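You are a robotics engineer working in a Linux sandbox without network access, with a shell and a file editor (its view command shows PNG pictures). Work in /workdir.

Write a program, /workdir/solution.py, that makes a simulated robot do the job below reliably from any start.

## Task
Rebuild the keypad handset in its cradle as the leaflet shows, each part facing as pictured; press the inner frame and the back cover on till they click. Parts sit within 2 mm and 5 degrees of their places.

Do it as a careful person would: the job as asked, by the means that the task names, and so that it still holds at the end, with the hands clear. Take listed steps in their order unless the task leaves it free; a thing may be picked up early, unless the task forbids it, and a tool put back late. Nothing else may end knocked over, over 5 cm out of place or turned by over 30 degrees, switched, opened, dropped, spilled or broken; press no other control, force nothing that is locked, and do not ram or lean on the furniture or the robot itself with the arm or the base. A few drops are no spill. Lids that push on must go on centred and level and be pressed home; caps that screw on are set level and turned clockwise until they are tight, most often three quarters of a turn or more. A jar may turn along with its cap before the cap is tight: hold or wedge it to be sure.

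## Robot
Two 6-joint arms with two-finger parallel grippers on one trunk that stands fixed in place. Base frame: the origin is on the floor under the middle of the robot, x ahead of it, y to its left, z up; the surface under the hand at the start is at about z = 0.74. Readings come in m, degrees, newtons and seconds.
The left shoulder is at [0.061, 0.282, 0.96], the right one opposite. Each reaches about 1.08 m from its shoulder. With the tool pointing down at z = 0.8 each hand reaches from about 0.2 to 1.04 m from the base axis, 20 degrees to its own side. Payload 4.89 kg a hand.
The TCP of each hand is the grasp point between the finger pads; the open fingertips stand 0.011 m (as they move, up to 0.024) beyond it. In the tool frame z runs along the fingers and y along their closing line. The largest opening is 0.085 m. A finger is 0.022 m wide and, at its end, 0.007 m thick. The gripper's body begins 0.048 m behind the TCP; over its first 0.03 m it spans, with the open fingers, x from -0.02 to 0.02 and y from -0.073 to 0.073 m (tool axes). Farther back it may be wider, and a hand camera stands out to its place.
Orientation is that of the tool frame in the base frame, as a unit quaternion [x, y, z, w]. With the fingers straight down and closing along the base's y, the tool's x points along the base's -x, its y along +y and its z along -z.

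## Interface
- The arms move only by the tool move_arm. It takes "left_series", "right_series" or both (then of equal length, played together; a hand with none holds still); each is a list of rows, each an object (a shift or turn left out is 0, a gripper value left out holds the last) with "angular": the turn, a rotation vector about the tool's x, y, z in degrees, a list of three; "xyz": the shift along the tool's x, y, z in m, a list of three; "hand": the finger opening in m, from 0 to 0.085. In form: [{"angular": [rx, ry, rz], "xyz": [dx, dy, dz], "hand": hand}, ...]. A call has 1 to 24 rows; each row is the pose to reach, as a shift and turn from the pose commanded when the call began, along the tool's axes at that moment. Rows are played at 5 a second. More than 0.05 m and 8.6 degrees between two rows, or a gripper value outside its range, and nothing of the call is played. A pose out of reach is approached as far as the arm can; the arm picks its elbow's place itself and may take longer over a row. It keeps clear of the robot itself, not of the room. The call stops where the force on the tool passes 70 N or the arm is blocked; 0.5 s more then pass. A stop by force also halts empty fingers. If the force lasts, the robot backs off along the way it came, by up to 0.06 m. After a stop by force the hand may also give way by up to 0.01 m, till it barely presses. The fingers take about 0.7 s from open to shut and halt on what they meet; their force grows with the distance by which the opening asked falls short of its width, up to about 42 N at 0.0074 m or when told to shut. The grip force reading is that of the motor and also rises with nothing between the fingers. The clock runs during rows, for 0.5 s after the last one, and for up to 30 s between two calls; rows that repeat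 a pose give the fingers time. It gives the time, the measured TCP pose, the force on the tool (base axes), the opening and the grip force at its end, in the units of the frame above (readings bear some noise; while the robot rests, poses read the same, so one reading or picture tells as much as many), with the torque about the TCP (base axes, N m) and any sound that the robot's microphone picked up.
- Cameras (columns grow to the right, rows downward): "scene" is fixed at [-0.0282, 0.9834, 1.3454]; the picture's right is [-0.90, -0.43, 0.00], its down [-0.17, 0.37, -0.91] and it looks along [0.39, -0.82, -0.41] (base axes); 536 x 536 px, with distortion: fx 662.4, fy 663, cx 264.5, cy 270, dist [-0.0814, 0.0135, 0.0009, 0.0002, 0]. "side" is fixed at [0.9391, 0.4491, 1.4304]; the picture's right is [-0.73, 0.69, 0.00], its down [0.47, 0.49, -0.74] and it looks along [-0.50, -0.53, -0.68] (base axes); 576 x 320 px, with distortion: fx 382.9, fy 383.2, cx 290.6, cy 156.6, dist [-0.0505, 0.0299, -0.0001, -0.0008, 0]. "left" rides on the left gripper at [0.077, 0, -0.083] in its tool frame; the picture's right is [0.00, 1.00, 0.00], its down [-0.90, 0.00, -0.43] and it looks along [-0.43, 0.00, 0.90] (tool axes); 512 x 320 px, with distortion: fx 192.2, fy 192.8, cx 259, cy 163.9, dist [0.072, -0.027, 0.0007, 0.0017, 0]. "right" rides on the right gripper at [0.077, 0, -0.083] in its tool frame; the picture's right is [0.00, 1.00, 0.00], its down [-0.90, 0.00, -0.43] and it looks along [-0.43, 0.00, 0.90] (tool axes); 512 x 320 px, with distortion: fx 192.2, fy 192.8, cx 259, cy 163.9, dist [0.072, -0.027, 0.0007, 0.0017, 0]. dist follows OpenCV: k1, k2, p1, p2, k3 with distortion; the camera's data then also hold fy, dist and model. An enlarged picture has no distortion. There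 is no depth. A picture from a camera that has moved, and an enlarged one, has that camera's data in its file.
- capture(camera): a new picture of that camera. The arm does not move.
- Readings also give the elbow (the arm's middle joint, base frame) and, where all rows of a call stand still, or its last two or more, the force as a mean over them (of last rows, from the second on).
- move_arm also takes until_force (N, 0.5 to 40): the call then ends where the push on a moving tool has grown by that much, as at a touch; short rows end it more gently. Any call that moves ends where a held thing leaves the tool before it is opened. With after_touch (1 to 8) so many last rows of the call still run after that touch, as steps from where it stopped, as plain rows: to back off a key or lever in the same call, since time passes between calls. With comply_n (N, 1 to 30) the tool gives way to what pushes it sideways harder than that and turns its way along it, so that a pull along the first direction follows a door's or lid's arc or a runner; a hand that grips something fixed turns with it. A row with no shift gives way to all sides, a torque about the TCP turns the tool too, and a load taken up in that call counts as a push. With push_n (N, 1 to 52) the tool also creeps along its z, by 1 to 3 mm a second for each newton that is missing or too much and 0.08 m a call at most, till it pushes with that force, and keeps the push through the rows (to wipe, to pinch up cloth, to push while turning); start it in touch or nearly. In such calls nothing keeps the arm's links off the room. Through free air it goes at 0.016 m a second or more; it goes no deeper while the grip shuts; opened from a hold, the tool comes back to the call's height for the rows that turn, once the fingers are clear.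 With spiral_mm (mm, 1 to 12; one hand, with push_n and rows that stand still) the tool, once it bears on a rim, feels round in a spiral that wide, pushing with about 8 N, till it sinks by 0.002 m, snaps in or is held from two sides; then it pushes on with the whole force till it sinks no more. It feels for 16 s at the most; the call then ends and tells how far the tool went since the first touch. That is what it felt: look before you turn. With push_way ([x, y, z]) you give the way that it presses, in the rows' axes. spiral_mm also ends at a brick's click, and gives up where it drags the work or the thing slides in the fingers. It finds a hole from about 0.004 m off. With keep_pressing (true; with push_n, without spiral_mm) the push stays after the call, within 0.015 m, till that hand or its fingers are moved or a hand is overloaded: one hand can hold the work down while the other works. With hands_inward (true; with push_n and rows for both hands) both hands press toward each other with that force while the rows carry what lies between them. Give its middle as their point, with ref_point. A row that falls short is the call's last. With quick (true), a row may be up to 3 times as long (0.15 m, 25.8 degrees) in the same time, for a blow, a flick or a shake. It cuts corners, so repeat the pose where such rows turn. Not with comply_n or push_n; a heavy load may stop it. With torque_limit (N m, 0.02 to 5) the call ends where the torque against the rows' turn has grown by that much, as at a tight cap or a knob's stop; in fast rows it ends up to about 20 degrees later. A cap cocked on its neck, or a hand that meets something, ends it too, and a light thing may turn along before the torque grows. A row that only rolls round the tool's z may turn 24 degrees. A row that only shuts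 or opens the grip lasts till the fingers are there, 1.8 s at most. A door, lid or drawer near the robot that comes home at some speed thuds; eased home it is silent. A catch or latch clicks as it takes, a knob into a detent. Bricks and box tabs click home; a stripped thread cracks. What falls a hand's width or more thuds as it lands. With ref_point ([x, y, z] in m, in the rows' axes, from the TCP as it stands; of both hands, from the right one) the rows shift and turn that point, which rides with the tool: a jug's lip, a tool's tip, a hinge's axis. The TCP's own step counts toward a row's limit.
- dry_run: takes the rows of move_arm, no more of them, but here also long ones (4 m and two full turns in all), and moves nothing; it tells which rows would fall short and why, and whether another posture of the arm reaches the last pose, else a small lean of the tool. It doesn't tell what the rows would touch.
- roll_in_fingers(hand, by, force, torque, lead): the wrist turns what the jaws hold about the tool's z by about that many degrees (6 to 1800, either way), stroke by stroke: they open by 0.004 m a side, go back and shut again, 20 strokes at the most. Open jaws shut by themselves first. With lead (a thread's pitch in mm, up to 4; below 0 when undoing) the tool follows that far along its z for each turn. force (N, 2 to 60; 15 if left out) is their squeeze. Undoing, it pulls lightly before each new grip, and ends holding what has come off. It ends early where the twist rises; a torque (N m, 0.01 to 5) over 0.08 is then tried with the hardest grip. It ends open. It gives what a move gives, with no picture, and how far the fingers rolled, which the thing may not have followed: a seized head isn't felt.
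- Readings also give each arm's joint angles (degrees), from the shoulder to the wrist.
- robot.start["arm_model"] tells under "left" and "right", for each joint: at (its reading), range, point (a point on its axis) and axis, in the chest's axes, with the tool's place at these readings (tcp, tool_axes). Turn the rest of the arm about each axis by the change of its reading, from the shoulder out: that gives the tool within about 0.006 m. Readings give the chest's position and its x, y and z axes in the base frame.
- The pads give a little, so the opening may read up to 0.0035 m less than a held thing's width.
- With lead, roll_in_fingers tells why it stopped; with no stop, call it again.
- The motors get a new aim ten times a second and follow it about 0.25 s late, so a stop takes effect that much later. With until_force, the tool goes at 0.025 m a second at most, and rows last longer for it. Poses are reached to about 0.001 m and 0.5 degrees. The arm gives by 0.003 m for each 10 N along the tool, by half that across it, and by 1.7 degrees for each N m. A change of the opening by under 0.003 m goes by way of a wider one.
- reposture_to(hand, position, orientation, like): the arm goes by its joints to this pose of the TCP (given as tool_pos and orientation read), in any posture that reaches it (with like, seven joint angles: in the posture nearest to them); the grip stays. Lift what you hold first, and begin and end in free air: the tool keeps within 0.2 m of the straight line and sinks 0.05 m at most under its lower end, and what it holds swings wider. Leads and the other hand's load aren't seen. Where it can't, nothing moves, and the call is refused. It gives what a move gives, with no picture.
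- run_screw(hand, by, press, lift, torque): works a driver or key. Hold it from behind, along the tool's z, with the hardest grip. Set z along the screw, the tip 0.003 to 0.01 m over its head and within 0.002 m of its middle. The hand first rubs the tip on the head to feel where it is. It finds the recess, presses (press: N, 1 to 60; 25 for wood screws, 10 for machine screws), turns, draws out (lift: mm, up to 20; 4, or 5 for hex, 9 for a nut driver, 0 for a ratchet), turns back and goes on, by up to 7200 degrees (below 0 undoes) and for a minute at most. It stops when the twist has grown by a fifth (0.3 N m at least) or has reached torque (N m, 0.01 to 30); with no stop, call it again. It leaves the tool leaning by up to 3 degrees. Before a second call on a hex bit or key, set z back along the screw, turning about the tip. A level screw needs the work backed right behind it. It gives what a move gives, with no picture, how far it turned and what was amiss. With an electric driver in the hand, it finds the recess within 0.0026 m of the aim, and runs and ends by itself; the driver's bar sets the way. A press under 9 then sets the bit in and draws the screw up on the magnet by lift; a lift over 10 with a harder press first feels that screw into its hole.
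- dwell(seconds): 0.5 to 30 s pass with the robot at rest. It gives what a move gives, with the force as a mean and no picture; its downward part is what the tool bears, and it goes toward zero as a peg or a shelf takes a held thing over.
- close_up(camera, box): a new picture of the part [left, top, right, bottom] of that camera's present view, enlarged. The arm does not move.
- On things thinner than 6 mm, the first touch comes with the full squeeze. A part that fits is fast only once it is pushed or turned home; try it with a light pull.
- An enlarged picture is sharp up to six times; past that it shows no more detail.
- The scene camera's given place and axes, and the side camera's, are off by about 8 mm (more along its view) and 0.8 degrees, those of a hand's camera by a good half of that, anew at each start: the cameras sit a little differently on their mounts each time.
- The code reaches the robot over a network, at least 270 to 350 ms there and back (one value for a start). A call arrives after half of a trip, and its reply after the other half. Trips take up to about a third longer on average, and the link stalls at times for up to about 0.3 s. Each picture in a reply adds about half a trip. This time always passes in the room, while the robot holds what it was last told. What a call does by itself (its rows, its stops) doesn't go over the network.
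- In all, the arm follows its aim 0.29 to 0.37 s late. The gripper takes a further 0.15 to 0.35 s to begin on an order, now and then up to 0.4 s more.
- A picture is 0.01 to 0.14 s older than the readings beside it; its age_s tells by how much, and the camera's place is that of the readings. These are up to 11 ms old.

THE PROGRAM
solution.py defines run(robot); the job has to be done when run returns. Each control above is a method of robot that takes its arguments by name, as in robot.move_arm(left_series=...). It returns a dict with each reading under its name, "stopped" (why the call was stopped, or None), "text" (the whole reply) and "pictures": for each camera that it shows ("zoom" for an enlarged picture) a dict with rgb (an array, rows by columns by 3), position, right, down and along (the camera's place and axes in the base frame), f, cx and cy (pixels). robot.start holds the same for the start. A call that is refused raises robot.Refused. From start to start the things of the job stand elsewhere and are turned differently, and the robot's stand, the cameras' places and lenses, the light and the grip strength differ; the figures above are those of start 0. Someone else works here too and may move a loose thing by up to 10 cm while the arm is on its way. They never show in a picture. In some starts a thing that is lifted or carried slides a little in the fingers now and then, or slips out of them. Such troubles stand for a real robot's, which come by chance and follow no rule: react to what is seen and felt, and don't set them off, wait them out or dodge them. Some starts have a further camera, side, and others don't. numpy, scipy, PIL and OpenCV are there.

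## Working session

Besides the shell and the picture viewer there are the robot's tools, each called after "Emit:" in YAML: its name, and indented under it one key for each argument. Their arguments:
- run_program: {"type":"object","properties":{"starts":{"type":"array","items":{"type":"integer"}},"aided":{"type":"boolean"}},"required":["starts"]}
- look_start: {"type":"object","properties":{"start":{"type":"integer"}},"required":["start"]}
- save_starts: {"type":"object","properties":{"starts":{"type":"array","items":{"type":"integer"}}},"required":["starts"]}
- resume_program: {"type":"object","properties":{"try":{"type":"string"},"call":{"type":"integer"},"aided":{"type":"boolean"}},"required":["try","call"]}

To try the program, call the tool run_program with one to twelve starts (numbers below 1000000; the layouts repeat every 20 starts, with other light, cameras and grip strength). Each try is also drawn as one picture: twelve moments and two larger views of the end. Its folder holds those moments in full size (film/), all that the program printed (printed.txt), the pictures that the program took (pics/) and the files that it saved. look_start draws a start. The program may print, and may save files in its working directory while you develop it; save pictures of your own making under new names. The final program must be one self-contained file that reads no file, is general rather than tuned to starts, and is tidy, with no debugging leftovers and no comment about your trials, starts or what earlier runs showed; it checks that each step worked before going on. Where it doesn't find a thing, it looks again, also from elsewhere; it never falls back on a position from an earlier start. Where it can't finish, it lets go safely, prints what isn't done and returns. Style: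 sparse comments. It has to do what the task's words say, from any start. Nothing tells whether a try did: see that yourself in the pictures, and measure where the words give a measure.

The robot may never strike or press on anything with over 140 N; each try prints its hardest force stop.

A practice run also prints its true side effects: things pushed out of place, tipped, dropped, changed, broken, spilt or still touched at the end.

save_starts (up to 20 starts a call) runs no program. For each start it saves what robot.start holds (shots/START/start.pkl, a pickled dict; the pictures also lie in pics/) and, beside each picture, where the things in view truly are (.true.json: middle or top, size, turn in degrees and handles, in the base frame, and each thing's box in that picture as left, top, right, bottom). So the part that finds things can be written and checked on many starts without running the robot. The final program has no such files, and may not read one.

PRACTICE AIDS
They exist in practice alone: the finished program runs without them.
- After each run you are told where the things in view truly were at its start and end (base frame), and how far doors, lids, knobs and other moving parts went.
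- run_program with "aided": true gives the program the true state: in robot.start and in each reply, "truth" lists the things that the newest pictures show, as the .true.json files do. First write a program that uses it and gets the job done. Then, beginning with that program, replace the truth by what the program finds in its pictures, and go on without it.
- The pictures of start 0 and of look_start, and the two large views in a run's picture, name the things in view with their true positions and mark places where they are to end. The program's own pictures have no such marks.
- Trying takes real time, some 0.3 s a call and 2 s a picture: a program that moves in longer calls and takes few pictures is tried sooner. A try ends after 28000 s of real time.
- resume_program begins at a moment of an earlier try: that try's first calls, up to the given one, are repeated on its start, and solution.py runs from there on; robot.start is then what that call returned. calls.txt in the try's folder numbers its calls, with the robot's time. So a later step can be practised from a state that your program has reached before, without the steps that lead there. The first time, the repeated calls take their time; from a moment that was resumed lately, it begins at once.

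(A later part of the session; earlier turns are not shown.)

```bash
cd /workdir; cat dev/vision.py
```

```text
"""Rebuilds the keypad handset in its cradle. Lengths are in mm, angles in degrees."""
import cv2
import numpy as np
from scipy.ndimage import gaussian_filter1d
from scipy.optimize import least_squares, minimize
from scipy.spatial.transform import Rotation


# ---------------------------------------------------------------- geometry

class Pose:
    def __init__(self, p=(0, 0, 0), R=np.eye(3)):
        self.p, self.R = np.array(p, float), np.array(R, float)

    def __mul__(self, other):
        return Pose(self.R @ other.p + self.p, self.R @ other.R)

    def __call__(self, points):
        return np.asarray(points, float) @ self.R.T + self.p

    def inv(self):
        return Pose(-self.R.T @ self.p, self.R.T)

    def moved(self, x=0.0, y=0.0, z=0.0):
        return Pose(self.p + (x, y, z), self.R)

    @property
    def yaw(self):
        return np.degrees(np.arctan2(self.R[1, 0] - self.R[0, 1], self.R[0, 0] + self.R[1, 1]))

    @property
    def tilt(self):
        return np.degrees(np.arccos(np.clip(self.R[2, 2], -1, 1)))

    @property
    def turn(self):
        return Rotation.from_matrix(self.R).as_rotvec(degrees=True)


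def pose(x=0.0, y=0.0, z=0.0, rx=0.0, ry=0.0, rz=0.0):
    return Pose((x, y, z), Rotation.from_rotvec((rx, ry, rz), degrees=True).as_matrix())


def wrap(angle, period=360.0):
    return (angle + period / 2) % period - period / 2


def norm(v):
    return float(np.linalg.norm(v))


# ---------------------------------------------------------------- the parts
# A part's frame has x toward the handset's top, y to the left, and z up from its underside.

MAT, BLUE, DARK, GOLD = (95, 160, 115), (62, 98, 185), (58, 58, 58), (240, 195, 100)
WHITE, ORANGE, RED, GREY = (235, 232, 220), (235, 145, 60), (228, 85, 72), (130, 130, 130)


def box(x, y, lx, ly, corner=0.0):
    a, b = lx / 2, ly / 2
    ring = [(a, b - corner), (a - corner, b), (corner - a, b), (-a, b - corner)]
    return np.array(ring + [(-u, -v) for u, v in ring]) + (x, y)


def oval(x, y, rx, ry=None):
    t = np.linspace(0, 2 * np.pi, 48, endpoint=False)
    return np.stack([x + rx * np.cos(t), y + (ry or rx) * np.sin(t)], 1)


class Part:
    """Coloured patches (outline, height, colour, sharp); the first is the part's own outline."""

    def __init__(self, name, size, patches, period=360, rim=None, ground=MAT):
        self.name, self.size, self.patches, self.period = name, np.array(size, float), patches, period
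        self.face = patches[0][1]
        self.radius = norm(self.size[:2]) / 2
        self.rim, self.mark, self.starts = rim, self, [pose()]
        self._sample_edges(ground)

    def paint(self, scale, yaw=0.0, margin=2.0, ground=MAT):
        turn = pose(rz=yaw).R[:2, :2]
        half = np.ceil((np.abs(self.patches[0][0] @ turn.T).max(0) + margin) * scale).astype(int)
        rows, cols = 2 * half + 1
        fine = 4
        image = np.full((rows * fine, cols * fine, 3), ground, np.uint8)
        mask = np.zeros(image.shape[:2], np.uint8)
        for outline, _, colour, _ in self.patches:
            corners = (outline @ turn.T * scale + half + 0.5) * fine - 0.5
            corners = [np.round(corners[:, ::-1] * 16).astype(np.int32)]
            cv2.fillPoly(image, corners, colour, shift=4)
            cv2.fillPoly(mask, corners, 255, shift=4)
        shrink = lambda a: cv2.resize(a, (cols, rows), interpolation=cv2.INTER_AREA).astype(np.float32)
        return shrink(image), shrink(mask) / 255, half

    def _sample_edges(self, ground):
        image, _, half = self.paint(8, ground=ground)
        colour_at = lambda q: image[tuple(np.round(q * 8 + half).astype(int).T)]
        found = []
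        for index, (outline, z, _, sharp) in enumerate(self.patches):
            if not sharp:
                continue
            closed = np.vstack([outline, outline[:1]])
            way = np.r_[0, np.cumsum(np.linalg.norm(np.diff(closed, axis=0), axis=1))]
            at = lambda s: np.stack([np.interp(s % way[-1], way, closed[:, k]) for k in (0, 1)], 1)
            s = np.arange(0.1, way[-1], np.clip(way[-1] / 50, 0.5, 2.0))
            q, before, after = at(s), at(s - 0.35), at(s + 0.35)
            tangent = (after - before) / np.linalg.norm(after - before, axis=1)[:, None]
            normal = tangent[:, ::-1] * (1, -1)
            step = colour_at(q - 0.35 * normal) - colour_at(q + 0.35 * normal)
            keep = (np.linalg.norm(before + after - 2 * q, axis=1) < 0.15) & (np.linalg.norm(step, axis=1) > 30)
            found.append(np.c_[q, np.full(len(q), z), normal, np.zeros(len(q)), step, np.full(len(q), index)][keep])
        found = np.vstack(found)
        self.points, self.normals, self.steps, self.owner = found[:, :3], found[:, 3:6], found[:, 6:9], found[:, 9]

    def edges_from(self, eye):
        """Edge points as seen from eye, and which are clear: a wall shows its foot or its top, or mirrors."""
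        points, clear = self.points.copy(), np.ones(len(self.points), bool)
        if self.rim:
            own = self.owner == 0
            facing = np.einsum('ij,ij->i', eye - points, self.normals)[own] / abs(eye[2])
            points[own, 2] = np.where(facing > 0, *self.rim)
            clear[own] = (facing < 0.02) | (facing > 0.3) | (self.face < 10)
        return points, clear


SHELL = Part('front shell', (116, 50, 9), [
    (box(0, 0, 116, 50, 3), 2.0, BLUE, False), (box(19.55, 0, 38.8, 32.9, 0.2), 2.0, DARK, True),
    (box(48.5, 0, 1.8, 10), 2.0, DARK, False)] + [
    (box(-10.1 - 7.9 * i, y, 6.8, 11, 0.3), 2.0, DARK, True) for i in range(5) for y in (-12, 0, 12)])
EARPIECE = Part('earpiece', (8, 15, 2.6), [
    (box(0, 0, 8, 15, 1.3), 2.6, DARK, False), (box(0, 0, 5.2, 7.6, 0.4), 2.6, (195, 195, 192), True)] + [
    (box(0, y, 3.3, 1.65), 2.6, GOLD, True) for y in (-5.8, 5.8)], period=180)
DISPLAY = Part('display', (44, 36, 2.8), [
    (box(0, 0, 44, 36, 0.5), 2.8, (208, 206, 200), True), (box(-15.5, 0, 11.9, 22), 2.8, ORANGE, True),
    (box(-12.55, 0, 2.7, 17.1), 2.8, (230, 190, 100), False), (box(3, 0, 6.4, 18.2), 2.8, (250, 250, 248), True),
    (box(3.2, 0, 4.6, 15.6), 2.8, (150, 150, 148), False), (box(12.5, 0, 4, 20.5), 2.8, (155, 154, 150), False)],
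    rim=(0.3, 2.4))
KEYPAD = Part('keypad', (42, 38, 2.8), [
    (box(0, 0, 42, 38, 1.5), 2.8, WHITE, False), (box(15.1, 13, 5.9, 8.4, 0.5), 2.8, (80, 175, 100), True),
    (box(15.1, -13, 5.9, 8.4, 0.5), 2.8, RED, True), (oval(15.2, 0, 5.1, 6.5), 2.8, GREY, False),
    (oval(15.2, 0, 4.4, 5.8), 2.8, WHITE, True)] + [
    (oval(5.2 - 7.27 * i, y, 1.15), 2.8, (115, 115, 115), True) for i in range(4) for y in (-12, 0, 12)])
PINS = [(49, 17), (49, -17), (-51, 15), (-51, -15)]
BOARD = Part('main board', (108.4, 44, 1.2), [
    (box(0.15, 0, 108.4, 44, 1.5), 1.2, (62, 135, 82), False), (box(7.7, 0, 19.7, 31.7, 0.3), 1.2, WHITE, True),
    (box(-14.6, 5.65, 18.6, 20.3, 0.3), 1.2, WHITE, True), (box(-12.4, -11.95, 9.9, 9.7), 1.2, DARK, True),
    (box(-50.35, 0, 7.4, 10.6), 1.2, WHITE, True)] + [
    (oval(x, y, 3.15), 1.2, GOLD, True) for x, y in PINS] + [
    (oval(x, y, 1.9), 1.2, (45, 85, 60), False) for x, y in PINS])
MOTOR = Part('vibration motor', (12, 12, 3.2), [
    (oval(0, 0, 6), 3.2, (205, 205, 200), False), (oval(0, 0, 4.45), 3.2, RED, True)], period=0)
RING = [(oval(0, 0, 2.58), 6.7, (140, 135, 130), True), (oval(0, 0, 2.02), 6.7, (35, 35, 35), True)]
CAMERA = Part('camera', (10, 10, 6.7), [(box(0, 0, 9.8, 9.8, 0.5), 4.2, (45, 45, 45), True)] + RING,
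              period=90, rim=(0.2, 3.9))
# Its black body does not show between the fingers or in its socket.
CAMERA.mark = Part('lens', (10, 10, 6.7), [(box(0, 0, 9.8, 9.8, 0.5), 4.2, (45, 45, 45), False)] + RING, period=0)
FRAME = Part('inner frame', (112, 46, 8), [
    (box(0, 0, 112, 46, 2.5), 1.0, GREY, False), (box(39.8, 0, 28.8, 16.2), 1.0, (55, 115, 75), False),
    (box(-4.35, 0, 25.2, 15.3), 1.0, (68, 68, 70), True), (box(14.2, 0, 4.8, 12), 1.0, (175, 175, 170), False)] + [
    (box(x, y, 2.6, 2.5), 1.0, GOLD, True) for x in (1.1, -6.8) for y in (-3.95, 0, 3.95)] + [
    (oval(x, y, 1.9), 1.0, (50, 95, 65), True) for x, y in PINS])
SPEAKER = Part('loudspeaker', (14, 20, 3.6), [
    (box(0, 0, 14, 20, 1.5), 3.6, DARK, False), (oval(0, 0, 5.36, 7.65), 3.6, (220, 178, 85), True),
    (oval(0, 0, 2.8, 4.0), 3.6, (110, 110, 110), True)], period=180)
SIM = Part('SIM card', (25, 15, 0.8), [
    (np.array([(12.5, -4.5), (12.5, 7.5), (-12.5, 7.5), (-12.5, -7.5), (9.5, -7.5)]), 0.8, (250, 155, 65), True),
    (box(9.6, 2.05, 3.4, 8.9, 0.2), 0.8, (250, 248, 245), True), (box(1.2, 0.1, 5, 7.6), 0.8, (252, 215, 180), False)],
    ground=GREY)
BATTERY = Part('battery', (53, 34, 5), [
    (box(0, 0, 53, 34, 0.8), 5.0, DARK, False), (box(-2.3, 0, 47.4, 32.6, 0.4), 5.0, (220, 182, 50), True)] + [
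    (box(24.05, y, 2.5, 2.5, 0.2), 5.0, GOLD, True) for y in (12.2, 8.65, 5.1)] + [
    (box(17, -10.4, 5.6, 2.2), 5.0, DARK, True)])
COVER = Part('back cover', (116, 50, 14), [
    (box(0, 0, 116, 50, 3.5), 14.0, BLUE, True), (oval(47.65, 0, 4.62), 14.1, (190, 190, 190), True),
    (oval(47.65, 0, 3.58), 14.1, (30, 40, 45), True), (box(5, 0, 3.6, 22), 14.0, (130, 150, 205), False)] + [
    (box(-46.8 + 2.333 * i, 2.25 * j - 7.875, 1.25, 1.25), 14.0, (45, 60, 115), True)
    for i in range(4) for j in range(8)], rim=(0.0, 13.2), ground=GREY)
# A fit may catch on the wrong row of its grille's holes.
COVER.starts += [pose(x, y) for x, y in ((2, 0), (-2, 0), (0, 1.6), (0, -1.6))]


# ---------------------------------------------------------------- seeing

class View:
    """A picture, the pose of the camera that took it, and its lens."""

    def __init__(self, picture, eye):
        self.rgb, self.eye = picture['rgb'].astype(np.float32), eye
        self.f = np.array([picture['f'], picture.get('fy', picture['f'])])
        self.centre = np.array([picture['cx'], picture['cy']])
        self.dist = picture.get('dist')

    def project(self, points, eye=None):
        q = (eye or self.eye).inv()(points)
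        uv = q[..., :2] / np.maximum(q[..., 2:], 1.0)
        if self.dist is not None:
            k1, k2, p1, p2, k3 = self.dist
            x, y = uv[..., 0], uv[..., 1]
            r2 = np.minimum(x * x + y * y, 3.0)
            k = 1 + r2 * (k1 + r2 * (k2 + r2 * k3))
            uv = np.stack([x * k + 2 * p1 * x * y + p2 * (r2 + 2 * x * x),
                           y * k + 2 * p2 * x * y + p1 * (r2 + 2 * y * y)], -1)
        return uv * self.f + self.centre

    def sample(self, points):
        uv = self.project(points).astype(np.float32)
        rows, cols = self.rgb.shape[:2]
        inside = (uv[..., 0] > 0) & (uv[..., 0] < cols - 1) & (uv[..., 1] > 0) & (uv[..., 1] < rows - 1)
        return cv2.remap(self.rgb, uv[..., 0], uv[..., 1], cv2.INTER_LINEAR, borderMode=cv2.BORDER_REPLICATE), inside

    def plan(self, plane, half, scale):
        """The picture laid onto a plane; rows run along its x and columns along its y."""
        u, v = (np.arange(-round(h * scale), round(h * scale) + 1) / scale for h in half)
        u, v = np.meshgrid(u, v, indexing='ij')
        return self.sample(plane(np.stack([u, v, 0 * u], -1)))


def find_edges(part, place, view, reach):
    """For each edge point in view, the nearest strong step of the right colours across it."""
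    points, seen = part.edges_from(place.inv()(view.eye.p))
    tangents = np.cross((0, 0, 1), part.normals)
    pixel = norm(view.eye.p - place.p) / view.f[0]
    gap = max(0.05, pixel / 3)
    blur = max(0.1, 0.8 * pixel)
    across = np.arange(-round((reach + 2 * blur) / gap), round((reach + 2 * blur) / gap) + 1) * gap
    profile = 0.0
    for along in (-0.2, 0.0, 0.2):
        line = (points + along * tangents)[:, None] + across[:, None] * part.normals[:, None]
        colours, inside = view.sample(place(line))
        profile, seen = profile + colours / 3, seen & inside[:, len(across) // 2]
    signal = np.einsum('ijk,ik->ij', profile, part.steps) / (part.steps ** 2).sum(1)[:, None]
    slope = -gaussian_filter1d(signal, blur / gap, axis=1, order=1, mode='nearest') * 3.5 * blur / gap
    peaks = (slope[:, 1:-1] >= slope[:, :-2]) & (slope[:, 1:-1] > slope[:, 2:]) & (np.abs(across[1:-1]) <= reach)
    merit = np.where(peaks, np.minimum(slope[:, 1:-1], 0.9) * (1 - 0.4 * (across[1:-1] / reach) ** 2), 0)
    best, rows = merit.argmax(1) + 1, np.arange(len(points))
    a, b, c = slope[rows, best - 1], slope[rows, best], slope[rows, best + 1]
    offset = across[best] + gap * np.clip((a - c) / np.minimum(2 * (a - 2 * b + c), -1e-9), -1, 1)
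    hit = seen & (merit.max(1) > 0.18)
    at = points + offset[:, None] * part.normals
    uv = view.project(place(at))
    run = view.project(place(at + 0.1 * tangents)) - uv
    normal = run[:, ::-1] * (1, -1) / np.linalg.norm(run, axis=1)[:, None] * pixel
    return points[hit], uv[hit], normal[hit], seen, hit, offset


def misfit(view, edges, place, eye=None):
    points, uv, normal = edges[:3]
    return np.einsum('ij,ij->i', view.project(place(points), eye) - uv, normal)


LEVEL = (30, 30, 0.001, 0.001, 0.001, 30)
NEAR = (30, 30, 1, 1, 1, 30)
FLAT = (30, 30, 10, 0.001, 0.001, 30)
FREE = (30, 30, 10, 10, 10, 30)


def fit(part, guess, views, freedom=LEVEL, reach=2.0):
    """Refines a pose on the part's edges in one or two views. Gives it with the share of edges that agree."""
    return max((refine(part, guess * start, views, freedom, reach) for start in part.starts), key=lambda f: f[1])


def refine(part, guess, views, freedom, reach):
    freedom = np.array([*freedom, 1.0])
    if not part.period:
        freedom[3:6] = np.minimum(freedom[3:6], (2, 2, 0.001))
    # The rays of two views may pass each other by up to 1 mm.
    aside = np.cross(views[0].eye.p - guess.p, views[-1].eye.p - guess.p)
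    aside /= max(norm(aside), 1e-6)
    places = lambda y: [(guess * pose(*y[:6])).moved(*(aside * np.tanh(y[6]) * k)) for k in (-0.5, 0.5)]
    x = np.zeros(7)
    for span in (reach, reach / 2, 0.6, 0.4):
        edges = [find_edges(part, place, view, span) for view, place in zip(views, places(x))]
        if sum(len(e[0]) for e in edges) < 8:
            return guess, 0.0

        def errors(y):
            off = np.concatenate([misfit(*each) for each in zip(views, edges, places(y))]) / (span / 4)
            return np.r_[off / (1 + off ** 2) ** 0.35, 2 * y / freedom]

        x = least_squares(errors, x, x_scale=np.minimum(freedom, 1), max_nfev=20).x
    agree = [(np.abs(misfit(v, e, place)) < 0.25).sum() / max(e[3].sum(), 0.3 * len(part.points))
             for v, e, place in zip(views, edges, places(x))]
    return guess * pose(*x[:6]), float(min(agree))


GLARES = (0.0, 0.45)


def match(part, view, plane, half, yaws=None, count=1, scale=None):
    """The best places of the part's face in a plane, as (likeness, pose), by template search."""
    scale = scale or float(np.clip(24 / part.radius, 0.6, 2.5))
    if yaws is None:
        yaws = np.arange(0, part.period or 1, np.clip(200 / part.radius, 4, 15))
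    sharp = max(1, round(view.f[0] / norm(view.eye.p - plane.p) / scale))
    rows, cols = (2 * round((h + part.radius + 3) * scale) + 1 for h in half)
    image, _ = view.plan(plane, ((rows * sharp - 1) / 2 / sharp / scale, (cols * sharp - 1) / 2 / sharp / scale),
                         scale * sharp)
    image = cv2.resize(image, (cols, rows), interpolation=cv2.INTER_AREA)
    image = tones(image)
    best, angle = np.full((rows, cols), -1.0), np.zeros((rows, cols))
    for yaw in yaws:
        template, mask, (r, c) = part.paint(scale, yaw)
        weight = np.maximum(mask, 0.35 * cv2.dilate(mask, np.ones((3, 3)), iterations=max(1, round(1.5 * scale))))
        template = cv2.GaussianBlur(template, (0, 0), 0.6)
        glare = (255 - template) * (template.max(-1, keepdims=True) / 255) ** 2
        score = np.full((rows, cols), -1.0)
        score[r:rows - r, c:cols - c] = np.max([likeness(image, tones(template + k * glare), weight)
                                                for k in GLARES], 0)
        angle[score > best] = yaw
        best = np.maximum(best, score)
    found = []
    for _ in range(count):
        r, c = np.unravel_index(best.argmax(), best.shape)
        where = plane * pose((r - rows // 2) / scale, (c - cols // 2) / scale, -part.face, rz=angle[r, c])
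        found.append((float(best[r, c]), where))
        cv2.circle(best, (int(c), int(r)), round(part.size[:2].min() * scale * 0.7), -1.0, -1)
    return found


def search(part, guess, view, spread, freedom, swing=12):
    """The best fit to one view near guess, as (pose, share of edges that agree)."""
    yaws = np.linspace(-swing, swing, 2 * round(swing / 3) + 1) if part.period else [0]
    place = match(part, view, guess * pose(z=part.face), (spread, spread), yaws)[0][1]
    return fit(part, place, [view], freedom)


def crossing(part, place, views, spread):
    """Moves a pose that fits the first view along its ray, to where the second view shows the part."""
    face = (0, 0, part.face)
    other = match(part, views[1], place * pose(*face), (spread, spread), [0])[0][1]
    rays = np.stack([place(face) - views[0].eye.p, views[1].eye.p - other(face)], 1)
    along = np.linalg.lstsq(rays, views[1].eye.p - views[0].eye.p, rcond=None)[0][0]
    return place.moved(*(rays[:, 0] * np.clip(along - 1, -0.25, 0.25)))


LIES = [[pose()], [pose(z=z) for z in (-7, 7, 15)] + [
    pose(z=3, rx=lean * x, ry=lean * y) for lean in (12, 30) for x, y in ((1, 0), (-1, 0), (0, 1), (0, -1))]]


def find(part, guesses, views, spread, swing=12):
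    """The part's pose from two views, at whatever height and lean it lies near the guesses; else None."""
    def rate(guess):
        place, score = fit(part, guess, views, FREE)
        return place, score, match(part, views[0], place * pose(z=part.face), (1, 1), [0])[0][0]

    found = [rate(guess) for guess in guesses]
    for lies in LIES:
        for guess in (guess * lie for guess in guesses for lie in lies if part.period or not lie.tilt):
            seen = search(part, guess, views[0], spread, FREE if part.radius > 25 else LEVEL, swing)[0]
            found.append(rate(crossing(part, seen, views, spread)))
        place, score, alike = max(found, key=lambda f: f[1] + f[2] / 2)
        note('find', part.name, len(found), place, score, alike)
        if score > 0.7 and alike > 0.1:
            break
    return place if score > 0.5 and score + alike / 2 > 0.6 else None


def tones(rgb):
    """Log brightness and two colour differences, which light and shade change little."""
    r, g, b = np.moveaxis(np.log(rgb + 25), -1, 0)
    return np.stack([(r + g + b) / 4, r - g, b - g], -1).astype(np.float32)


def likeness(image, template, weight):
    """1 for a perfect match. A change of brightness or colour cast over the whole patch costs little."""
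    total = weight.sum()
    slide = lambda a, b: cv2.matchTemplate(np.ascontiguousarray(a), np.ascontiguousarray(b), cv2.TM_CCORR) / total
    mean = (template * weight[..., None]).sum((0, 1)) / total
    centred = template - mean
    spread = ((centred ** 2).sum(-1) * weight).sum() / total
    means = np.stack([slide(image[..., k], weight) for k in range(3)], -1)
    variance = slide((image ** 2).sum(-1), weight) - (means ** 2).sum(-1)
    error = variance + spread - 2 * slide(image, centred * weight[..., None])
    error += ((means - mean) ** 2 * (0.25, 0.6, 0.6)).sum(-1)
    return 1 - error / (variance + spread + 0.01)
```

```bash
cd /workdir; cat dev/e5.py dev/e6.py dev/res.py dev/mkres.py; ls runs | tr '\n' ' '
```

```text
def truth(robot, name, rep=None):
    tr = (rep or robot.start)['truth']
    if isinstance(tr, dict): tr = tr.get('things', sum([v for v in tr.values() if isinstance(v, list)], []))
    for t in tr:
        if name in t['name']:
            return 1000 * np.array(t['centre']), t['yaw'], t.get('tilt')

def run(robot):
    job = Job(robot)
    arm = job.arm = job.arms['right']
    p, yaw, _ = truth(robot, 'loudspeaker')
    w = 20
    goal = pose(p[0], p[1], 755 - 1.6 + reach(w))
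    arm.travel(goal.moved(z=20), 830, opening=28)
    arm.settle(goal)
    def call(label, hands, moves=None, **opt):
        t = _N[1]
        rows = [{'angular': [0, 0, 0], 'xyz': [0, 0, (moves[i] if moves else 0) / 1000], 'hand': h / 1000} for i, h in enumerate(hands)]
        rep = robot.move_arm(right_series=rows, **opt)
        arm.read(rep)
        note(label, hands, moves, opt, 'dt', _N[1] - t, 'open', arm.opening, 'F', arm.squeeze, arm.at.p - goal.p, arm.stopped)
    def after():
        arm.read(robot.dwell(seconds=0.7))
        note('      then', arm.opening, arm.squeeze)
    def regrip(o=17):
        call('open', [28, 28])
        call('grip', [o, o])
    try:
        regrip()
        call('a looser', [19]); after()
        regrip()
        call('b looser, moving', [19], [-0.2]); after()
        regrip()
        call('c w+1, moving', [21], [0.2]); after()
        regrip()
        call('d w+3.5, moving', [23.5], [-0.2]); after()
        regrip()
        call('e ramp', [17.5, 18, 18.5, 19, 19.5, 20, 20.4, 20.8]); after()
        regrip()
        call('f ramp moving', [17.5, 18, 18.5, 19, 19.5, 20, 20.4, 20.8], [0.1, 0, 0.1, 0, 0.1, 0, 0.1, 0]); after()
        regrip()
        call('g ramp far', [18, 19, 20, 20.5, 21, 21.5, 22, 23.5]); after()
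        regrip(0)
        call('h hard then w+0.7', [20.7]); after()
        regrip(0)
        call('i hard then w+0.7 moving', [20.7], [0.2]); after()
        regrip(0)
        call('j hard then w-1', [19]); after()
        regrip(14)
        call('k 14 then w+0.7 moving', [20.7], [-0.2]); after()
        regrip()
        call('l comply', [20.8], [0.2], comply_n=8); after()
        regrip()
        call('m push', [20.8], None, push_n=1); after()
    except Exception:
        note(_tb.format_exc())

def run(robot):
  try:
    job, step = resumed(robot, RUN, 'SIM card')
    arm = job.arm
    for k in range(3):
        off = job.measure(step)
        seat = job.shell * step.seat
        w = 15
        o = w + 2 * abs(off.p[1]) + 4
        goal = seat * pose(off.p[0], 0, 1.4 + reach(o))
        arm.travel(goal.moved(z=10), job.cruise, opening=o)
        arm.settle(goal.moved(z=3), 0.4, 1)
        arm.touch(2)
        note('touched', arm.at.p - goal.p, arm.force, arm.opening)
        arm.grip(w - 0.8 - 0.4 * k)
        note('closed', arm.at.p - goal.p, arm.force, arm.opening, arm.squeeze)
        arm.look_at(SIM, seat, 12)
        goal = seat * pose(0, 0, 1.4 + reach(o))
        way = arm.at.R.T @ (goal.p - arm.at.p) * (1, 1, 0)
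        arm.play([np.r_[way * min(1, i / 6), 0, 0, 0] for i in range(1, 9)], push_n=1)
        note('moved', arm.at.p - goal.p, arm.force, arm.opening, arm.squeeze, arm.stopped)
        arm.look_at(SIM, seat, 12)
        arm.grip(w + 5)
        arm.go(arm.at.moved(z=15), step=5, rest=0)
        off = job.measure(step)
        if np.abs(off.p[:2]).max() < 1.1 and off.tilt < 2.5:
            break
  except Exception:
    note(_tb.format_exc())

def resumed(robot, run, names):
    """A Job as it stood in an earlier try."""
    start = dict(robot.start)
    start['pictures'] = {s: robot.capture(camera=s)['pictures'][s] for s in ('left', 'right')}
    start['arm_model'] = {'left': {'point': [[0.06, 0.42, 0]]}, 'right': {'point': [[0.06, -0.42, 0]]}}
    start.update({k: v for k, v in robot.dwell(seconds=0.5).items() if k != 'pictures'})
    robot.start = start
    job = Job(robot)
    for side, x, off in zip(('right', 'left'), run['mounts'], run['offsets']):
        job.arms[side].mount = CAMERA_MOUNT * pose(*x[:6])
        job.arms[side].offsets = [np.array(off)] * 30
    job.shell = pose(*run['shell'])
    job.middle = job.shell.p[:2]
    job.cruise = job.shell.p[2] + 52
    job.done = STEPS[:[s.part.name for s in STEPS].index(names)]
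    job.arm = job.arms[STEPS[len(job.done)].side]
    return job, STEPS[len(job.done)]
import re,sys
run,call,exp=sys.argv[1],int(sys.argv[2]),sys.argv[3]
mounts,offs,shell=[],[],None
for l in open(f'/workdir/runs/{run}/log.txt'):
    n=int(l[1:].split()[0]) if l.startswith('[') and l[1].isdigit() else 0
    if n>call: break
    g=[[float(v) for v in s.split()] for s in re.findall(r'\[([-\d. ]+)\]',l)]
    if '] calib [' in l: mounts.append(g[0]); offs.append(g[-1])
    if '] track' in l: shell=g[-1]
src=''.join(open(f'/workdir/dev/{n}.py').read() for n in ('vision','arm','job','res'))+f"\nRUN = {dict(mounts=mounts,offsets=offs,shell=shell)}\n"+open('/workdir/dev/'+exp).read()+open('/workdir/dev/debug.py').read()
open('/workdir/solution.py','w').write(src); compile(src,'s','exec'); print(mounts,offs,shell)
002_start1 003_start1 004_start1 005_start0 006_start0 007_start0 008_start0 009_start1 010_start1 011_start1 012_start1 013_start1 014_start1 015_start1 016_start2 016_start3 016_start4 017_start10 017_start11 017_start12 017_start14 017_start2 017_start3 017_start4 017_start5 017_start6 017_start7 017_start8 017_start9 018_start0 018_start11 018_start12 018_start13 018_start15 018_start16 018_start17 018_start18 018_start3 018_start4 018_start8 018_start9 019_start2 019_start3 020_start11 020_start12 020_start13 020_start14 020_start15 020_start16 020_start17 020_start2 020_start6 020_start7 020_start8 020_start9 021_start2 022_start2 023_start17 024_start15 025_start15 026_start15 027_start20 027_start21 027_start22 027_start23 027_start24 027_start25 027_start26 027_start27 027_start28 027_start29 
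```

```bash
cd /workdir; for d in runs/0*; do if grep -q "SIM card" $d/log.txt 2>/dev/null; then awk -v n=$(basename $d) '/---- SIM card/{f=1} /---- battery/{f=0} f&&/(DROP|MISS|SABO|RESULT SIM|gripped|SLID|in hand)/{sub(/^\[[^]]*\] /,""); s=s" | "$0} END{if(s!="")print n, s}' $d/log.txt | sed -E 's/  +/ /g; s/\[ /[/g' | cut -c1-520; fi; done
```

```text
009_start1 | gripped True 12.00 [0.17 -0.24 0.17] [0.12 0.34 -0.37] | in hand [0. 0. 0.] [0. 0. 0.] 0.00 free [0. 0. 0.] [0. 0. 0.] 0.00 12.00 | in hand [2.21 -0.65 0. ] [0. -0. 5.38] 0.13 free [-0.44 0.39 2.35] [-5.24 -7.07 -1.25] 0.16 11.60 | RESULT SIM card [14.47 -2.01 -0. ] [-0. -0. 8.92] | gripped True 16.90 [-0.43 -0.38 -0.34] [-0.12 0.11 0.11] | in hand [-1.77 0.26 0. ] [-0. 0. 8.22] 0.09 free [-0.24 0.81 0.85] [-0.94 0.88 3.7 ] 0.11 16.90 | in hand [0. 0. 0.] [0. 0. -0.] 0.00 free [0. 0. 0.] [0. 0. 0.] 0.0
010_start1 | gripped True 11.70 [0.14 0.19 0.17] [0.11 0.34 0.09] | in hand [-0. -0. 0.] [0. 0. 0.] 0.00 free [0. 0. 0.] [0. 0. 0.] 0.00 11.70 | in hand [-0.53 0.16 -0. ] [0. 0. -10.71] 0.10 free [2.7 -0.24 -4.28] [-1.23 3.17 -7.2 ] 0.12 11.70 | RESULT SIM card [8.17 -1.91 -0. ] [-0. 0. 12.18] | gripped True 13.30 [-0.4 -0.02 -2.75] [-0. -0.46 0.13] | in hand [-0. 0. 0.] [0. 0. 0.] 0.00 free [-4.7 0.41 8.18] [-0.34 -1.46 -0.72] 0.09 16.50 | in hand [2.1 1.24 0. ] [-0. -0. 6.79] 0.11 free [2.19 -0.04 -2.27] [1.62 3.
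015_start1 | gripped True 15.00 [-0.23 -0.2 0.17] [-0. 0.23 0.08] | in hand [0.45 0.07 0. ] [-0. -0. -0.8] 0.52 free [1.29 -0.06 -1.9 ] [-1.43 -2.9 -0.26] 0.60 15.00 | in hand [-0.06 0.01 0. ] [0. -0. 0.47] 0.70 free [-1.12 -0.02 1.34] [-0.16 -0.13 0.26] 0.77 15.00 | RESULT SIM card [0.6 0.68 0. ] [0. -0. -0.87] | gripped True 20.30 [-0.46 0.03 0.25] [-0. -0. -0.22] | in hand [0.55 0.06 -0. ] [-0. 0. -0.14] 1.00 free [-0.07 -0.01 0.08] [-0.32 0.19 -0.48] 1.00 20.30 | in hand [0.03 -0.02 0. ] [-0. 0. -0.] 1.00 free 
017_start10 | gripped 15.00 11.80 <[0.17 -0.28 -0.28] [-0.23 0.23 0.09]> | in hand <[0.01 0. 0. ] [0. -0. 0.]> 0.65 15.00 | in hand <[0. -0. 0.] [0. -0. 0.]> 0.63 15.00 | RESULT SIM card <[0.46 0.18 -0.41] [0.16 -1.4 -0.01]> 0.91 | gripped 20.00 11.10 <[0.08 0.49 -0.1 ] [-0.23 -0. 0.38]> | in hand <[0. -0. -0.] [-0. 0. 0.04]> 1.00 20.00 | in hand <[0. -0. -0.] [-0. 0. 0.04]> 1.00 20.00
017_start11 | gripped 15.10 10.00 <[-0.09 -0.3 0.22] [0.23 0.23 0.25]> | in hand <[0.03 0.03 -0. ] [0. -0. -0.08]> 0.62 15.00 | in hand <[-0.03 -0.01 -0. ] [0. 0. -0.05]> 0.66 15.00 | RESULT SIM card <[0.55 -0.21 0.59] [-0.68 -1.13 -0.04]> 0.94 | gripped 19.90 9.80 <[-0.52 -0.04 -0.3 ] [-0.23 -0.11 0.42]> | in hand <[0. -0. 0.] [-0. -0. 0.02]> 1.00 19.90 | in hand <[0. -0. 0.] [-0. -0. 0.01]> 1.00 19.90
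017_start12 | gripped 15.50 8.20 <[-0.16 -0.21 -0.18] [0.11 -0.11 0.01]> | in hand <[-0.02 -0.06 0. ] [0. -0. -0.04]> 0.53 15.50 | in hand <[-0.01 0.07 0. ] [0. -0. -0.04]> 0.58 15.50 | RESULT SIM card <[-0.49 1.44 0.78] [3.68 -1. -0.71]> 0.91 | MISS it did not sit in its place | MISS the fingers met something | MISS the fingers met something | MISS the fingers met something
017_start14 | gripped 15.40 11.00 <[-0.08 0.11 -0.43] [-0.23 -0. -0.3 ]> | in hand <[-0.05 0.01 0. ] [0. 0. -0.06]> 0.63 15.00 | in hand <[0. -0. 0.] [0. 0. -0.05]> 0.60 15.00 | RESULT SIM card <[0.17 -0.78 0.61] [-0.02 -1.5 -0.18]> 0.95 | gripped 19.80 12.00 <[0.2 -0.39 0.25] [-0.12 0.23 -0.11]> | in hand <[-0.04 -0.03 0. ] [0. -0. -0.09]> 1.00 19.80 | in hand <[0. 0. 0.] [0. -0. -0.09]> 1.00 19.80 | in hand <[-0. 0. 0.] [0. -0. -0.08]> 1.00 19.80 | in hand <[0. -0. 0.] [0. -0. -0.08]> 1.00 19.80 | in hand <[-0. 0
017_start2 | gripped 14.80 12.70 <[0.25 0.14 -0.08] [0. -0.11 -0.05]> | in hand <[0. -0.15 -0. ] [0. -0. -0.06]> 0.57 14.80 | in hand <[-0. -0.17 0. ] [0. -0. -0.08]> 0.58 14.80 | RESULT SIM card <[0.22 -0.14 0.15] [0.49 -1.07 0.26]> 0.99 | gripped 20.20 10.30 <[0.39 0.36 0.1 ] [-0.11 -0.11 0.38]> | in hand <[0.02 0.02 0. ] [-0. -0. -0.]> 1.00 20.20 | in hand <[-0. -0. 0.] [-0. -0. -0.]> 1.00 20.20 | in hand <[0. -0. 0.] [-0. -0. -0.]> 1.00 20.20 | in hand <[-0. 0. 0.] [-0. -0. -0.]> 1.00 20.20 | in hand <[0. 0. 0.
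017_start3 | gripped 15.00 10.50 <[0. -0.28 -0.28] [0.11 0.11 0.13]> | in hand <[-0.07 -0.03 0. ] [0. -0. -0.02]> 0.58 15.00 | in hand <[0.06 -0.01 0. ] [0. -0. -0.03]> 0.61 15.00 | RESULT SIM card <[0.35 0.04 0.12] [0.2 -0.55 0.51]> 0.98 | gripped 19.90 10.90 <[-0.06 -0.02 -0.2 ] [0. -0.11 -0.18]> | in hand <[-0.01 0. 0. ] [-0. -0. 0.03]> 1.00 19.90 | in hand <[-0. 0. 0.] [-0. -0. 0.02]> 1.00 19.90
017_start4 | gripped 14.70 10.20 <[0.27 -0.14 0.31] [0.34 0.34 -0.01]> | in hand <[-0.05 -0.1 0. ] [0. -0. -0.09]> 0.66 14.70 | in hand <[0.01 0. 0. ] [0. -0. -0.08]> 0.59 14.70 | RESULT SIM card <[0.33 -0.09 -0.27] [-0.03 -1.39 0.18]> 0.99 | gripped 20.20 10.00 <[0.2 -0.38 -0.1 ] [0.23 -0. 0.26]> | in hand <[0. -0. 0.] [0. -0. -0.02]> 1.00 20.20 | in hand <[-0. -0. 0.] [0. -0. -0.01]> 1.00 20.20
017_start5 | gripped 14.80 9.90 <[0.15 -0.21 -0.18] [-0.11 -0.23 -0.02]> | in hand <[0.01 0.03 0. ] [0. 0. -0.06]> 0.62 14.80 | in hand <[-0. 0.01 0. ] [0. -0. -0.07]> 0.63 14.80 | RESULT SIM card <[-0.36 -0.22 0.53] [0.4 -0.28 0.27]> 0.97 | gripped 20.00 9.80 <[0.27 0.11 0. ] [0.23 -0.12 -0.07]> | in hand <[0.04 -0.01 0. ] [-0. -0. 0.04]> 1.00 20.00 | in hand <[-0.03 0.01 -0. ] [-0. 0. 0.03]> 1.00 20.00 | in hand <[0. 0. -0.] [-0. 0. 0.03]> 1.00 20.00 | in hand <[-0. -0. -0.] [-0. 0. 0.02]> 1.00 20.00 | in hand <[
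017_start6 | gripped 14.90 7.60 <[0.09 0.29 0.22] [-0.23 0.23 0.01]> | in hand <[-0.01 -0. 0. ] [0. -0. -0.04]> 0.65 14.90 | in hand <[0.01 -0. 0. ] [0. -0. -0.03]> 0.57 14.90 | RESULT SIM card <[-0.41 0.39 0.9 ] [0.39 0.12 -0.31]> 0.98 | gripped 20.20 9.60 <[0.12 -0.47 0.2 ] [-0.23 -0. 0.21]> | in hand <[0.01 -0. 0. ] [-0. -0. 0.03]> 1.00 20.20 | in hand <[0. -0. 0.] [-0. -0. 0.03]> 1.00 20.20 | in hand <[0. 0. 0.] [-0. -0. 0.03]> 1.00 20.20 | in hand <[0. -0. 0.] [-0. -0. 0.02]> 1.00 20.20
017_start7 | gripped 15.00 6.90 <[-0.04 -0.28 -0.13] [0.11 0.11 -0.05]> | in hand <[-0.01 0.05 0. ] [0. -0. -0.11]> 0.81 15.00 | in hand <[0.01 0.01 0. ] [0. -0. -0.1]> 0.77 15.00 | RESULT SIM card <[-0.1 0.17 0.45] [0.71 0.2 -0.73]> 0.95 | gripped 19.90 7.70 <[-0.45 0.15 -0.15] [0. -0.11 0.34]> | in hand <[-0.03 0.01 -0. ] [-0. 0. 0.01]> 1.00 19.90 | in hand <[-0. -0. -0.] [-0. 0. 0.01]> 1.00 19.90
017_start9 | gripped 14.80 7.40 <[0.38 -0.27 -0.33] [0. 0.11 0.06]> | MISS it slipped out of the fingers | gripped 15.00 6.90 <[-0.03 -0.12 0.17] [0.11 -0.34 -0.24]> | in hand <[0.02 0.11 0. ] [0. -0. -0.04]> 0.62 15.10 | in hand <[0.01 -0.07 0. ] [0. -0. 0.01]> 0.63 15.10 | RESULT SIM card <[0.09 0.06 0.19] [0.04 -0.81 -0.61]> 0.98 | gripped 20.00 7.10 <[0.19 -0.34 0.15] [0.11 -0.11 -0.14]> | in hand <[-0.04 -0.01 0. ] [-0. -0. 0.]> 1.00 20.00 | in hand <[0. -0. 0.] [-0. -0. 0.]> 1.00 20.00 | in hand <[-0. 0. 0.] 
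020_start11 | gripped 14.80 9.80 <[-0.3 -0.01 0.32] [0.23 0.11 0.18]> | in hand [0.1 -0.08 -0.19] 0.98 0.97 14.80 | DROP <[0.02 0.37 7.02] [0.11 0.04 -0.27]> [408.52 0.08 776.25] [-0.9 0.7 0.8] None | RESULT SIM card <[-0.53 0.12 1.34] [0.53 0.58 0.06]>
020_start12 | gripped 15.10 9.00 <[0.04 0.29 -0.33] [-0.23 -0.11 -0.27]> | in hand [-0.03 0.01 0.13] 0.97 0.97 14.90 | DROP <[0.1 -0.3 6.51] [-0.23 -0.1 0.09]> [408.8 49.84 775.89] [-0.3 1. -0.2] None | RESULT SIM card <[0.14 -0.12 0.02] [-0.11 -1.32 -0.42]>
020_start13 | MISS it was not found | RESULT SIM card None | MISS it was not found | RESULT SIM card None | MISS it was not found | RESULT SIM card None | MISS it was not found | RESULT SIM card None | MISS it was not found | RESULT SIM card None | MISS it was not found | RESULT SIM card None
020_start14 | gripped 15.10 11.60 <[0.22 -0.03 0.67] [-0.46 -0.11 0.09]> | in hand [0.02 -0.02 0.01] 0.99 0.99 15.10 | DROP <[-0. 0.38 7.78] [0.11 0.01 0.12]> [408.38 49.89 777.26] [0.3 0.9 0.9] None | RESULT SIM card <[0.84 0.52 -0.03] [0.47 -0.98 0.3 ]>
020_start15 | gripped 15.00 5.90 <[-0.27 -0.55 0.07] [0. -0. -0.08]> | in hand [0.04 -0.04 0.01] 0.99 0.99 15.00 | DROP <[0.26 -0.13 7.46] [-0.34 0. 0.15]> [408.5 49.96 776.94] [0.2 -0.5 0.3] None | RESULT SIM card <[6.44 0.09 0.43] [-0.19 -4.31 -0.03]> | RESULT SIM card <[0.63 0.07 -0.16] [1.61 -1.04 1.17]>
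020_start16 | gripped 15.20 9.40 <[-0.14 0.18 -0.43] [-0.11 -0.11 -0.36]> | in hand [0.05 -0.08 -0.06] 0.98 0.98 15.20 | DROP <[0.09 0.37 6.42] [0.11 -0.41 -0.06]> [409.47 49.93 775.91] [-1.2 0.2 0.7] None | RESULT SIM card <[-0.92 0.37 1.08] [0.67 0.45 1.3 ]>
020_start17 | gripped 14.60 6.70 <[-0.16 -0.23 0.07] [0.11 0.23 0.13]> | in hand [-0.04 0.06 0.05] 0.98 0.98 14.60 | DROP <[-0.06 -0.17 6.76] [0.23 0.17 0.37]> [458.91 50.15 776.24] [0.4 0.4 0.2] None | RESULT SIM card <[0.42 1.83 0.66] [5.52 -0.95 0.12]> | RESULT SIM card <[0.46 2.2 0.94] [6.05 -1. 0.09]> | RESULT SIM card <[0.39 2.79 0.45] [5.46 -1.25 0.12]> | RESULT SIM card <[0.11 2.89 1.08] [6.18 -0.81 0.19]> | MISS the fingers met something | RESULT SIM card <[0.72 2.76 0.43] [5.09 -1.33 0.09]> | RESULT SIM c
020_start2 | gripped 14.80 11.20 <[0.18 0.32 -0.28] [0.11 -0.34 -0.15]> | in hand [-0.06 0.08 -0.01] 0.98 0.98 14.80 | DROP <[0.19 0.08 6.68] [0.34 0.45 0.08]> [409.05 -50.04 776.11] [0.6 0.1 0.5] None | RESULT SIM card <[0.12 -0.06 0.15] [1.13 -0. -0.11]>
020_start6 | gripped 14.70 8.50 <[0. -0.79 -0.23] [-0.34 0.12 -0.11]> | in hand [0.02 -0.02 -0.03] 0.99 0.99 14.70 | DROP <[-0.05 0.38 7.19] [0.46 -0.04 -0.1 ]> [608.74 50.11 776.67] [0.2 0. 0.5] None | RESULT SIM card <[-0.16 -0.07 0.27] [-0.16 -0.39 -1.2 ]>
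020_start8 | gripped 14.70 8.50 <[0.09 0.05 -0.38] [-0.11 0.23 0.33]> | in hand [0.01 -0. -0.02] 0.99 0.98 14.70 | DROP <[-0.05 -0.08 6.2 ] [0. 0.09 0.09]> [509.32 50.25 775.73] [1.5 0.3 0.1] None | RESULT SIM card <[-0.22 -0.01 0.29] [1.42 0.21 0.82]>
027_start20 | gripped 14.60 13.60 <[0.41 0.12 -0.23] [0.23 0.12 0.02]> | SABOTAGE SIM card <[-3.18 -0. 1. ] [0. 0. 1.08]> | in hand [0. -0. -0.02] 0.99 0.99 14.60 | DROP <[0.18 0.11 6. ] [0.34 -0.14 0.29]> [505.41 50.87 776.38] [0.4 -0.6 0.7] None | RESULT SIM card <[-3.31 0.15 1.12] [1.22 2.98 1.03]> | RESULT SIM card <[-1.92 0.5 0.32] [0.2 2.17 -0.6 ]> | RESULT SIM card <[-1.24 0.14 0.67] [0.8 2.63 0.08]> | RESULT SIM card <[-0.93 0.4 0.32] [0.68 2.32 -2.01]> | RESULT SIM card <[1.44 6.88 0.34] [5.79 -0.71 -10.12
027_start21 | gripped 15.50 9.40 <[-0.34 -0.16 -0.28] [0.11 0. -0.28]> | SABOTAGE SIM card <[2.12 -0.82 1. ] [0. 0. 3.93]> | in hand [-0.09 0.03 0.12] 0.97 0.96 14.90 | DROP <[-0.22 -0.19 6.32] [-0.13 -0.22 0.08]> [410.64 49.34 776.86] [-0.1 0.4 0.3] None | RESULT SIM card <[0.6 -0.78 1.51] [-4.59 -1.19 5.92]> | RESULT SIM card <[0.02 0.52 -0.15] [-0.03 -0.92 -0.09]>
027_start23 | gripped 14.90 13.70 <[0.53 -0.14 -0.38] [0.23 0. -0.02]> | SABOTAGE SIM card <[-2.14 -0.41 1. ] [0. 0. 0.36]> | in hand [-0.02 0.02 0. ] 0.99 0.99 14.90 | DROP <[0.08 0.13 6.12] [-0.34 -0.23 0.03]> [406.66 49.22 776.56] [-0.3 -0.4 -0.1] None | RESULT SIM card <[-1.98 -0.15 0.58] [0.44 2.33 0.39]> | RESULT SIM card <[-1.55 -0.54 0.76] [0.78 2.56 0.49]> | RESULT SIM card <[-0.44 0.31 0.46] [0.08 0.42 -0.65]>
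027_start24 | gripped 14.80 8.40 <[0.04 -0.41 0.12] [-0. 0.11 -0.05]> | in hand [-0.01 0.02 0.03] 0.99 0.99 14.80 | DROP <[-0.07 -0.46 6.62] [0.11 0.14 0.09]> [459.01 49.65 775.95] [-0.6 -0.2 1. ] None | RESULT SIM card <[-0.19 1.84 0.6 ] [5.34 -0.81 0.06]> | RESULT SIM card None | MISS it was not found | RESULT SIM card None | MISS it was not found | RESULT SIM card None | MISS it was not found | RESULT SIM card None | MISS it was not found | RESULT SIM card None | MISS it was not found | RESULT SIM card None
027_start25 | gripped 14.90 5.30 <[0.28 0.29 0.22] [-0. 0.11 -0.18]> | in hand [-0. 0.01 0.03] 0.99 0.99 14.90 | DROP <[-0.24 -0.13 6.81] [-0.34 -0.08 -0.12]> [458.02 -49.81 776.25] [-0.3 -0.2 -0.2] None | RESULT SIM card <[-0.08 0.33 -0.29] [0.07 -0.5 0.58]>
027_start27 | gripped 14.90 7.80 <[-0.4 0.12 0.12] [-0.34 0.11 0.09]> | in hand [-0.02 0.04 0.05] 0.98 0.98 14.90 | DROP <[-0. -0.34 6.74] [-0.11 0.05 -0.08]> [408.46 49.36 776.27] [1.1 0.2 -0.3] None | RESULT SIM card <[0.38 0.56 0.17] [1.32 -0.78 0.32]>
027_start28 | gripped 15.00 10.10 <[0.06 0.43 0.31] [-0.46 0.11 -0.24]> | in hand [-0.05 0.05 0.02] 0.98 0.98 15.00 | DROP <[0.06 -0.19 6.94] [0.46 0.01 -0.03]> [508.2 50.47 776.38] [-0.6 0. -0.2] None | RESULT SIM card <[0.2 0.04 -0.58] [0.45 -1.02 0.57]>
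027_start29 | gripped 15.20 9.90 <[0. 0.25 0.17] [-0.11 -0.23 -0.42]> | in hand [0. -0.01 0.01] 0.98 0.98 15.20 | DROP <[0.04 0.19 7.09] [0.23 -0.1 0.25]> [508.57 0.39 776.58] [0.3 -0.2 0.5] None | RESULT SIM card <[0.01 0.16 0.06] [1.17 -0.56 0.48]>
```

```bash
cd /workdir; for r in 021_start2 022_start2; do echo $r; cut -c1-230 runs/$r/log.txt | grep -v "open (28\|then" | head -50; done; cat runs/023_start17/log.txt runs/025_start15/log.txt runs/026_start15/log.txt | cut -c1-200
```

```text
021_start2
[5 v-1 10s] Traceback (most recent call last):
  File "solution.py", line 962, in run
    regrip()
    ~~~~~~^^
  File "solution.py", line 959, in regrip
    call('open', [28, 28])
    ~~~~^^^^^^^^^^^^^^^^^^
  File "solution.py", line 952, in call
    rep = robot.move_arm(right_series=rows, **opt)
  File "solution.py", line 1021, in call
    print(_N[0], _N[1], side, len(rows), np.array(rows[-1]['xyz']) * 1000, np.array(rows[-1]['angular']), rows[-1].get('hand'), {k: v for k, v in kw.items() if 'series' not in k}, '->', np.array(rep[side + '_tool_pos']) * 1000, re
                                                                                    ~~~~~~~~^^^^^^^^^^^
KeyError: 'angular'

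022_start2
[7 v-1 13s] grip (17 17) None {} dt 2.00 open 20.20 F 12.20 [-0.3  -0.1  -0.27] None
[8 v-1 15s] a looser (19) None {} dt 2.30 open 20.20 F 2.60 [-0.3  -0.1  -0.27] None
[11 v-1 21s] grip (17 17) None {} dt 1.80 open 19.80 F 10.60 [-0.3  -0.1  -0.27] None
[12 v-1 23s] b looser, moving (19) (-0.20) {} dt 1.90 open 19.80 F 1.70 [-0.2   0.    0.53] None
[15 v-1 28s] grip (17 17) None {} dt 1.80 open 19.90 F 11.20 [-0.2   0.    0.53] None
[16 v-1 30s] c w+1, moving (21) (0.20) {} dt 2.00 open 21.10 F 0.00 [-0.2   0.5  -0.47] None
[19 v-1 35s] grip (17 17) None {} dt 1.80 open 20.20 F 11.90 [-0.2   0.5  -0.47] None
[20 v-1 37s] d w+3.5, moving (23.50) (-0.20) {} dt 1.70 open 23.20 F 0.00 [-0.2   0.5  -0.47] None
[23 v-1 42s] grip (17 17) None {} dt 1.80 open 19.80 F 13.20 [-0.2   0.5  -0.47] None
[24 v-1 46s] e ramp (17.50 18 18.50 19 19.50 20 20.40 20.80) None {} dt 3.80 open 21.30 F 0.10 [-0.2   0.5  -0.47] None
[27 v-1 51s] grip (17 17) None {} dt 1.80 open 20.00 F 10.00 [-0.2   0.5  -0.47] None
[28 v-1 54s] f ramp moving (17.50 18 18.50 19 19.50 20 20.40 20.80) (0.10 0 0.10 0 0.10 0 0.10 0) {} dt 3.60 open 21.50 F 0.00 [-0.4   0.4   0.23] None
[31 v-1 60s] grip (17 17) None {} dt 1.70 open 20.10 F 10.10 [-0.3   0.4   0.33] None
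[32 v-1 63s] g ramp far (18 19 20 20.50 21 21.50 22 23.50) None {} dt 3.40 open 23.10 F 0.00 [-0.3   0.4   0.23] None
[35 v-1 68s] grip (0 0) None {} dt 1.90 open 20.10 F 42.70 [-0.3   0.4   0.33] None
[39 v-1 75s] grip (0 0) None {} dt 2.00 open 19.80 F 42.80 [-0.3   0.4   0.33] None
[43 v-1 83s] grip (0 0) None {} dt 2.10 open 19.90 F 42.80 [0.   0.4  0.33] None
[47 v-1 90s] grip (14 14) None {} dt 2.00 open 20.10 F 24.80 [-0.4  -0.5   0.43] None
[51 v-1 98s] grip (17 17) None {} dt 2.30 open 20.10 F 12.00 [-0.3   0.4   0.23] None
[52 v-1 100s] l comply (20.80) (0.20) {'comply_n': 8} dt 2.30 open 20.50 F 0.10 [-0.3   0.4   0.23] None
[55 v-1 105s] grip (17 17) None {} dt 1.80 open 20.30 F 12.00 [-0.3   0.4   0.23] None
[56 v-1 108s] m push (20.80) None {'push_n': 1} dt 2.40 open 21.00 F 0.20 [-0.1   0.5  -0.67] None
[7 v1 596s] find SIM card 2 <[459.32  52.15 770.46] [ 5.69 -0.69 -0.19]> 1.00 0.75
[7 v1 596s] RESULT SIM card <[0.35 1.85 0.98] [ 5.69 -0.69 -0.19]>
[13 v1 607s] touched [-0.22  0.1  -0.19] [-0.3  0.5  2.3] 23.60
[14 v1 610s] closed [-0.42  0.1   0.01] [ 0.2 -0.9  2.4] 11.30 1.40
[21 v4 618s] find SIM card 2 <[459.2   49.94 770.03] [ 0.7  -0.05 -0.46]> 0.99 0.77
[21 v4 618s] RESULT SIM card <[ 0.23 -0.36  0.55] [ 0.7  -0.05 -0.46]>
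[7 v1 568s] find SIM card 2 <[414.59  50.12 770.  ] [ 0.1  -4.43 -0.64]> 0.94 0.77
[7 v1 568s] RESULT SIM card <[6.35 0.07 0.52] [ 0.1  -4.43 -0.64]>
[13 v1 578s] touched [ 0.21  0.65 -0.05] [-0.4 -0.7  2.2] 20.20
[14 v1 581s] closed [0.01 0.25 0.45] [0.8 0.2 3.6] 12.20 1.20
[21 v4 589s] find SIM card 2 <[414.73  49.67 769.4 ] [-0.05 -4.74  1.32]> 0.94 0.77
[21 v4 589s] RESULT SIM card <[ 6.49 -0.38 -0.08] [-0.05 -4.74  1.32]>
[25 v6 594s] find SIM card 2 <[414.61  49.65 769.81] [ 0.28 -4.49  1.32]> 0.95 0.76
[25 v6 594s] RESULT SIM card <[ 6.37 -0.4   0.33] [ 0.28 -4.49  1.32]>
[33 v6 607s] touched [ 0.29  0.05 -0.02] [-0.3 -0.9  2.1] 21.00
[34 v6 608s] closed [ 0.39 -0.35  0.88] [ 0.  -1.3  5. ] 11.30 0.10
[42 v9 618s] find SIM card 2 <[414.19  50.24 770.26] [ 0.83 -4.03  0.32]> 0.97 0.77
[42 v9 618s] RESULT SIM card <[5.95 0.19 0.78] [ 0.83 -4.03  0.32]>
[7 v1 568s] find SIM card 2 <[414.81  50.1  769.58] [ 0.18 -4.88 -0.6 ]> 0.94 0.77
[7 v1 568s] RESULT SIM card <[6.57 0.05 0.1 ] [ 0.18 -4.88 -0.6 ]>
[15 v1 581s] touched [-0.11 -0.35 -0.08] [-0.2  0.8  3.2] 19.70
[16 v1 583s] closed [-0.11 -0.05  0.22] [-0.8  0.7  3.8] 13.70 0.80
[18 v2 586s] moved [-0.04 -0.25  0.42] [ 0.6 -0.4 -0.8] 13.30 0.00 None
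[25 v5 594s] find SIM card 2 <[408.38  50.1  769.24] [-0.07 -0.7  -0.56]> 0.94 0.77
[25 v5 594s] RESULT SIM card <[ 0.14  0.05 -0.24] [-0.07 -0.7  -0.56]>
```

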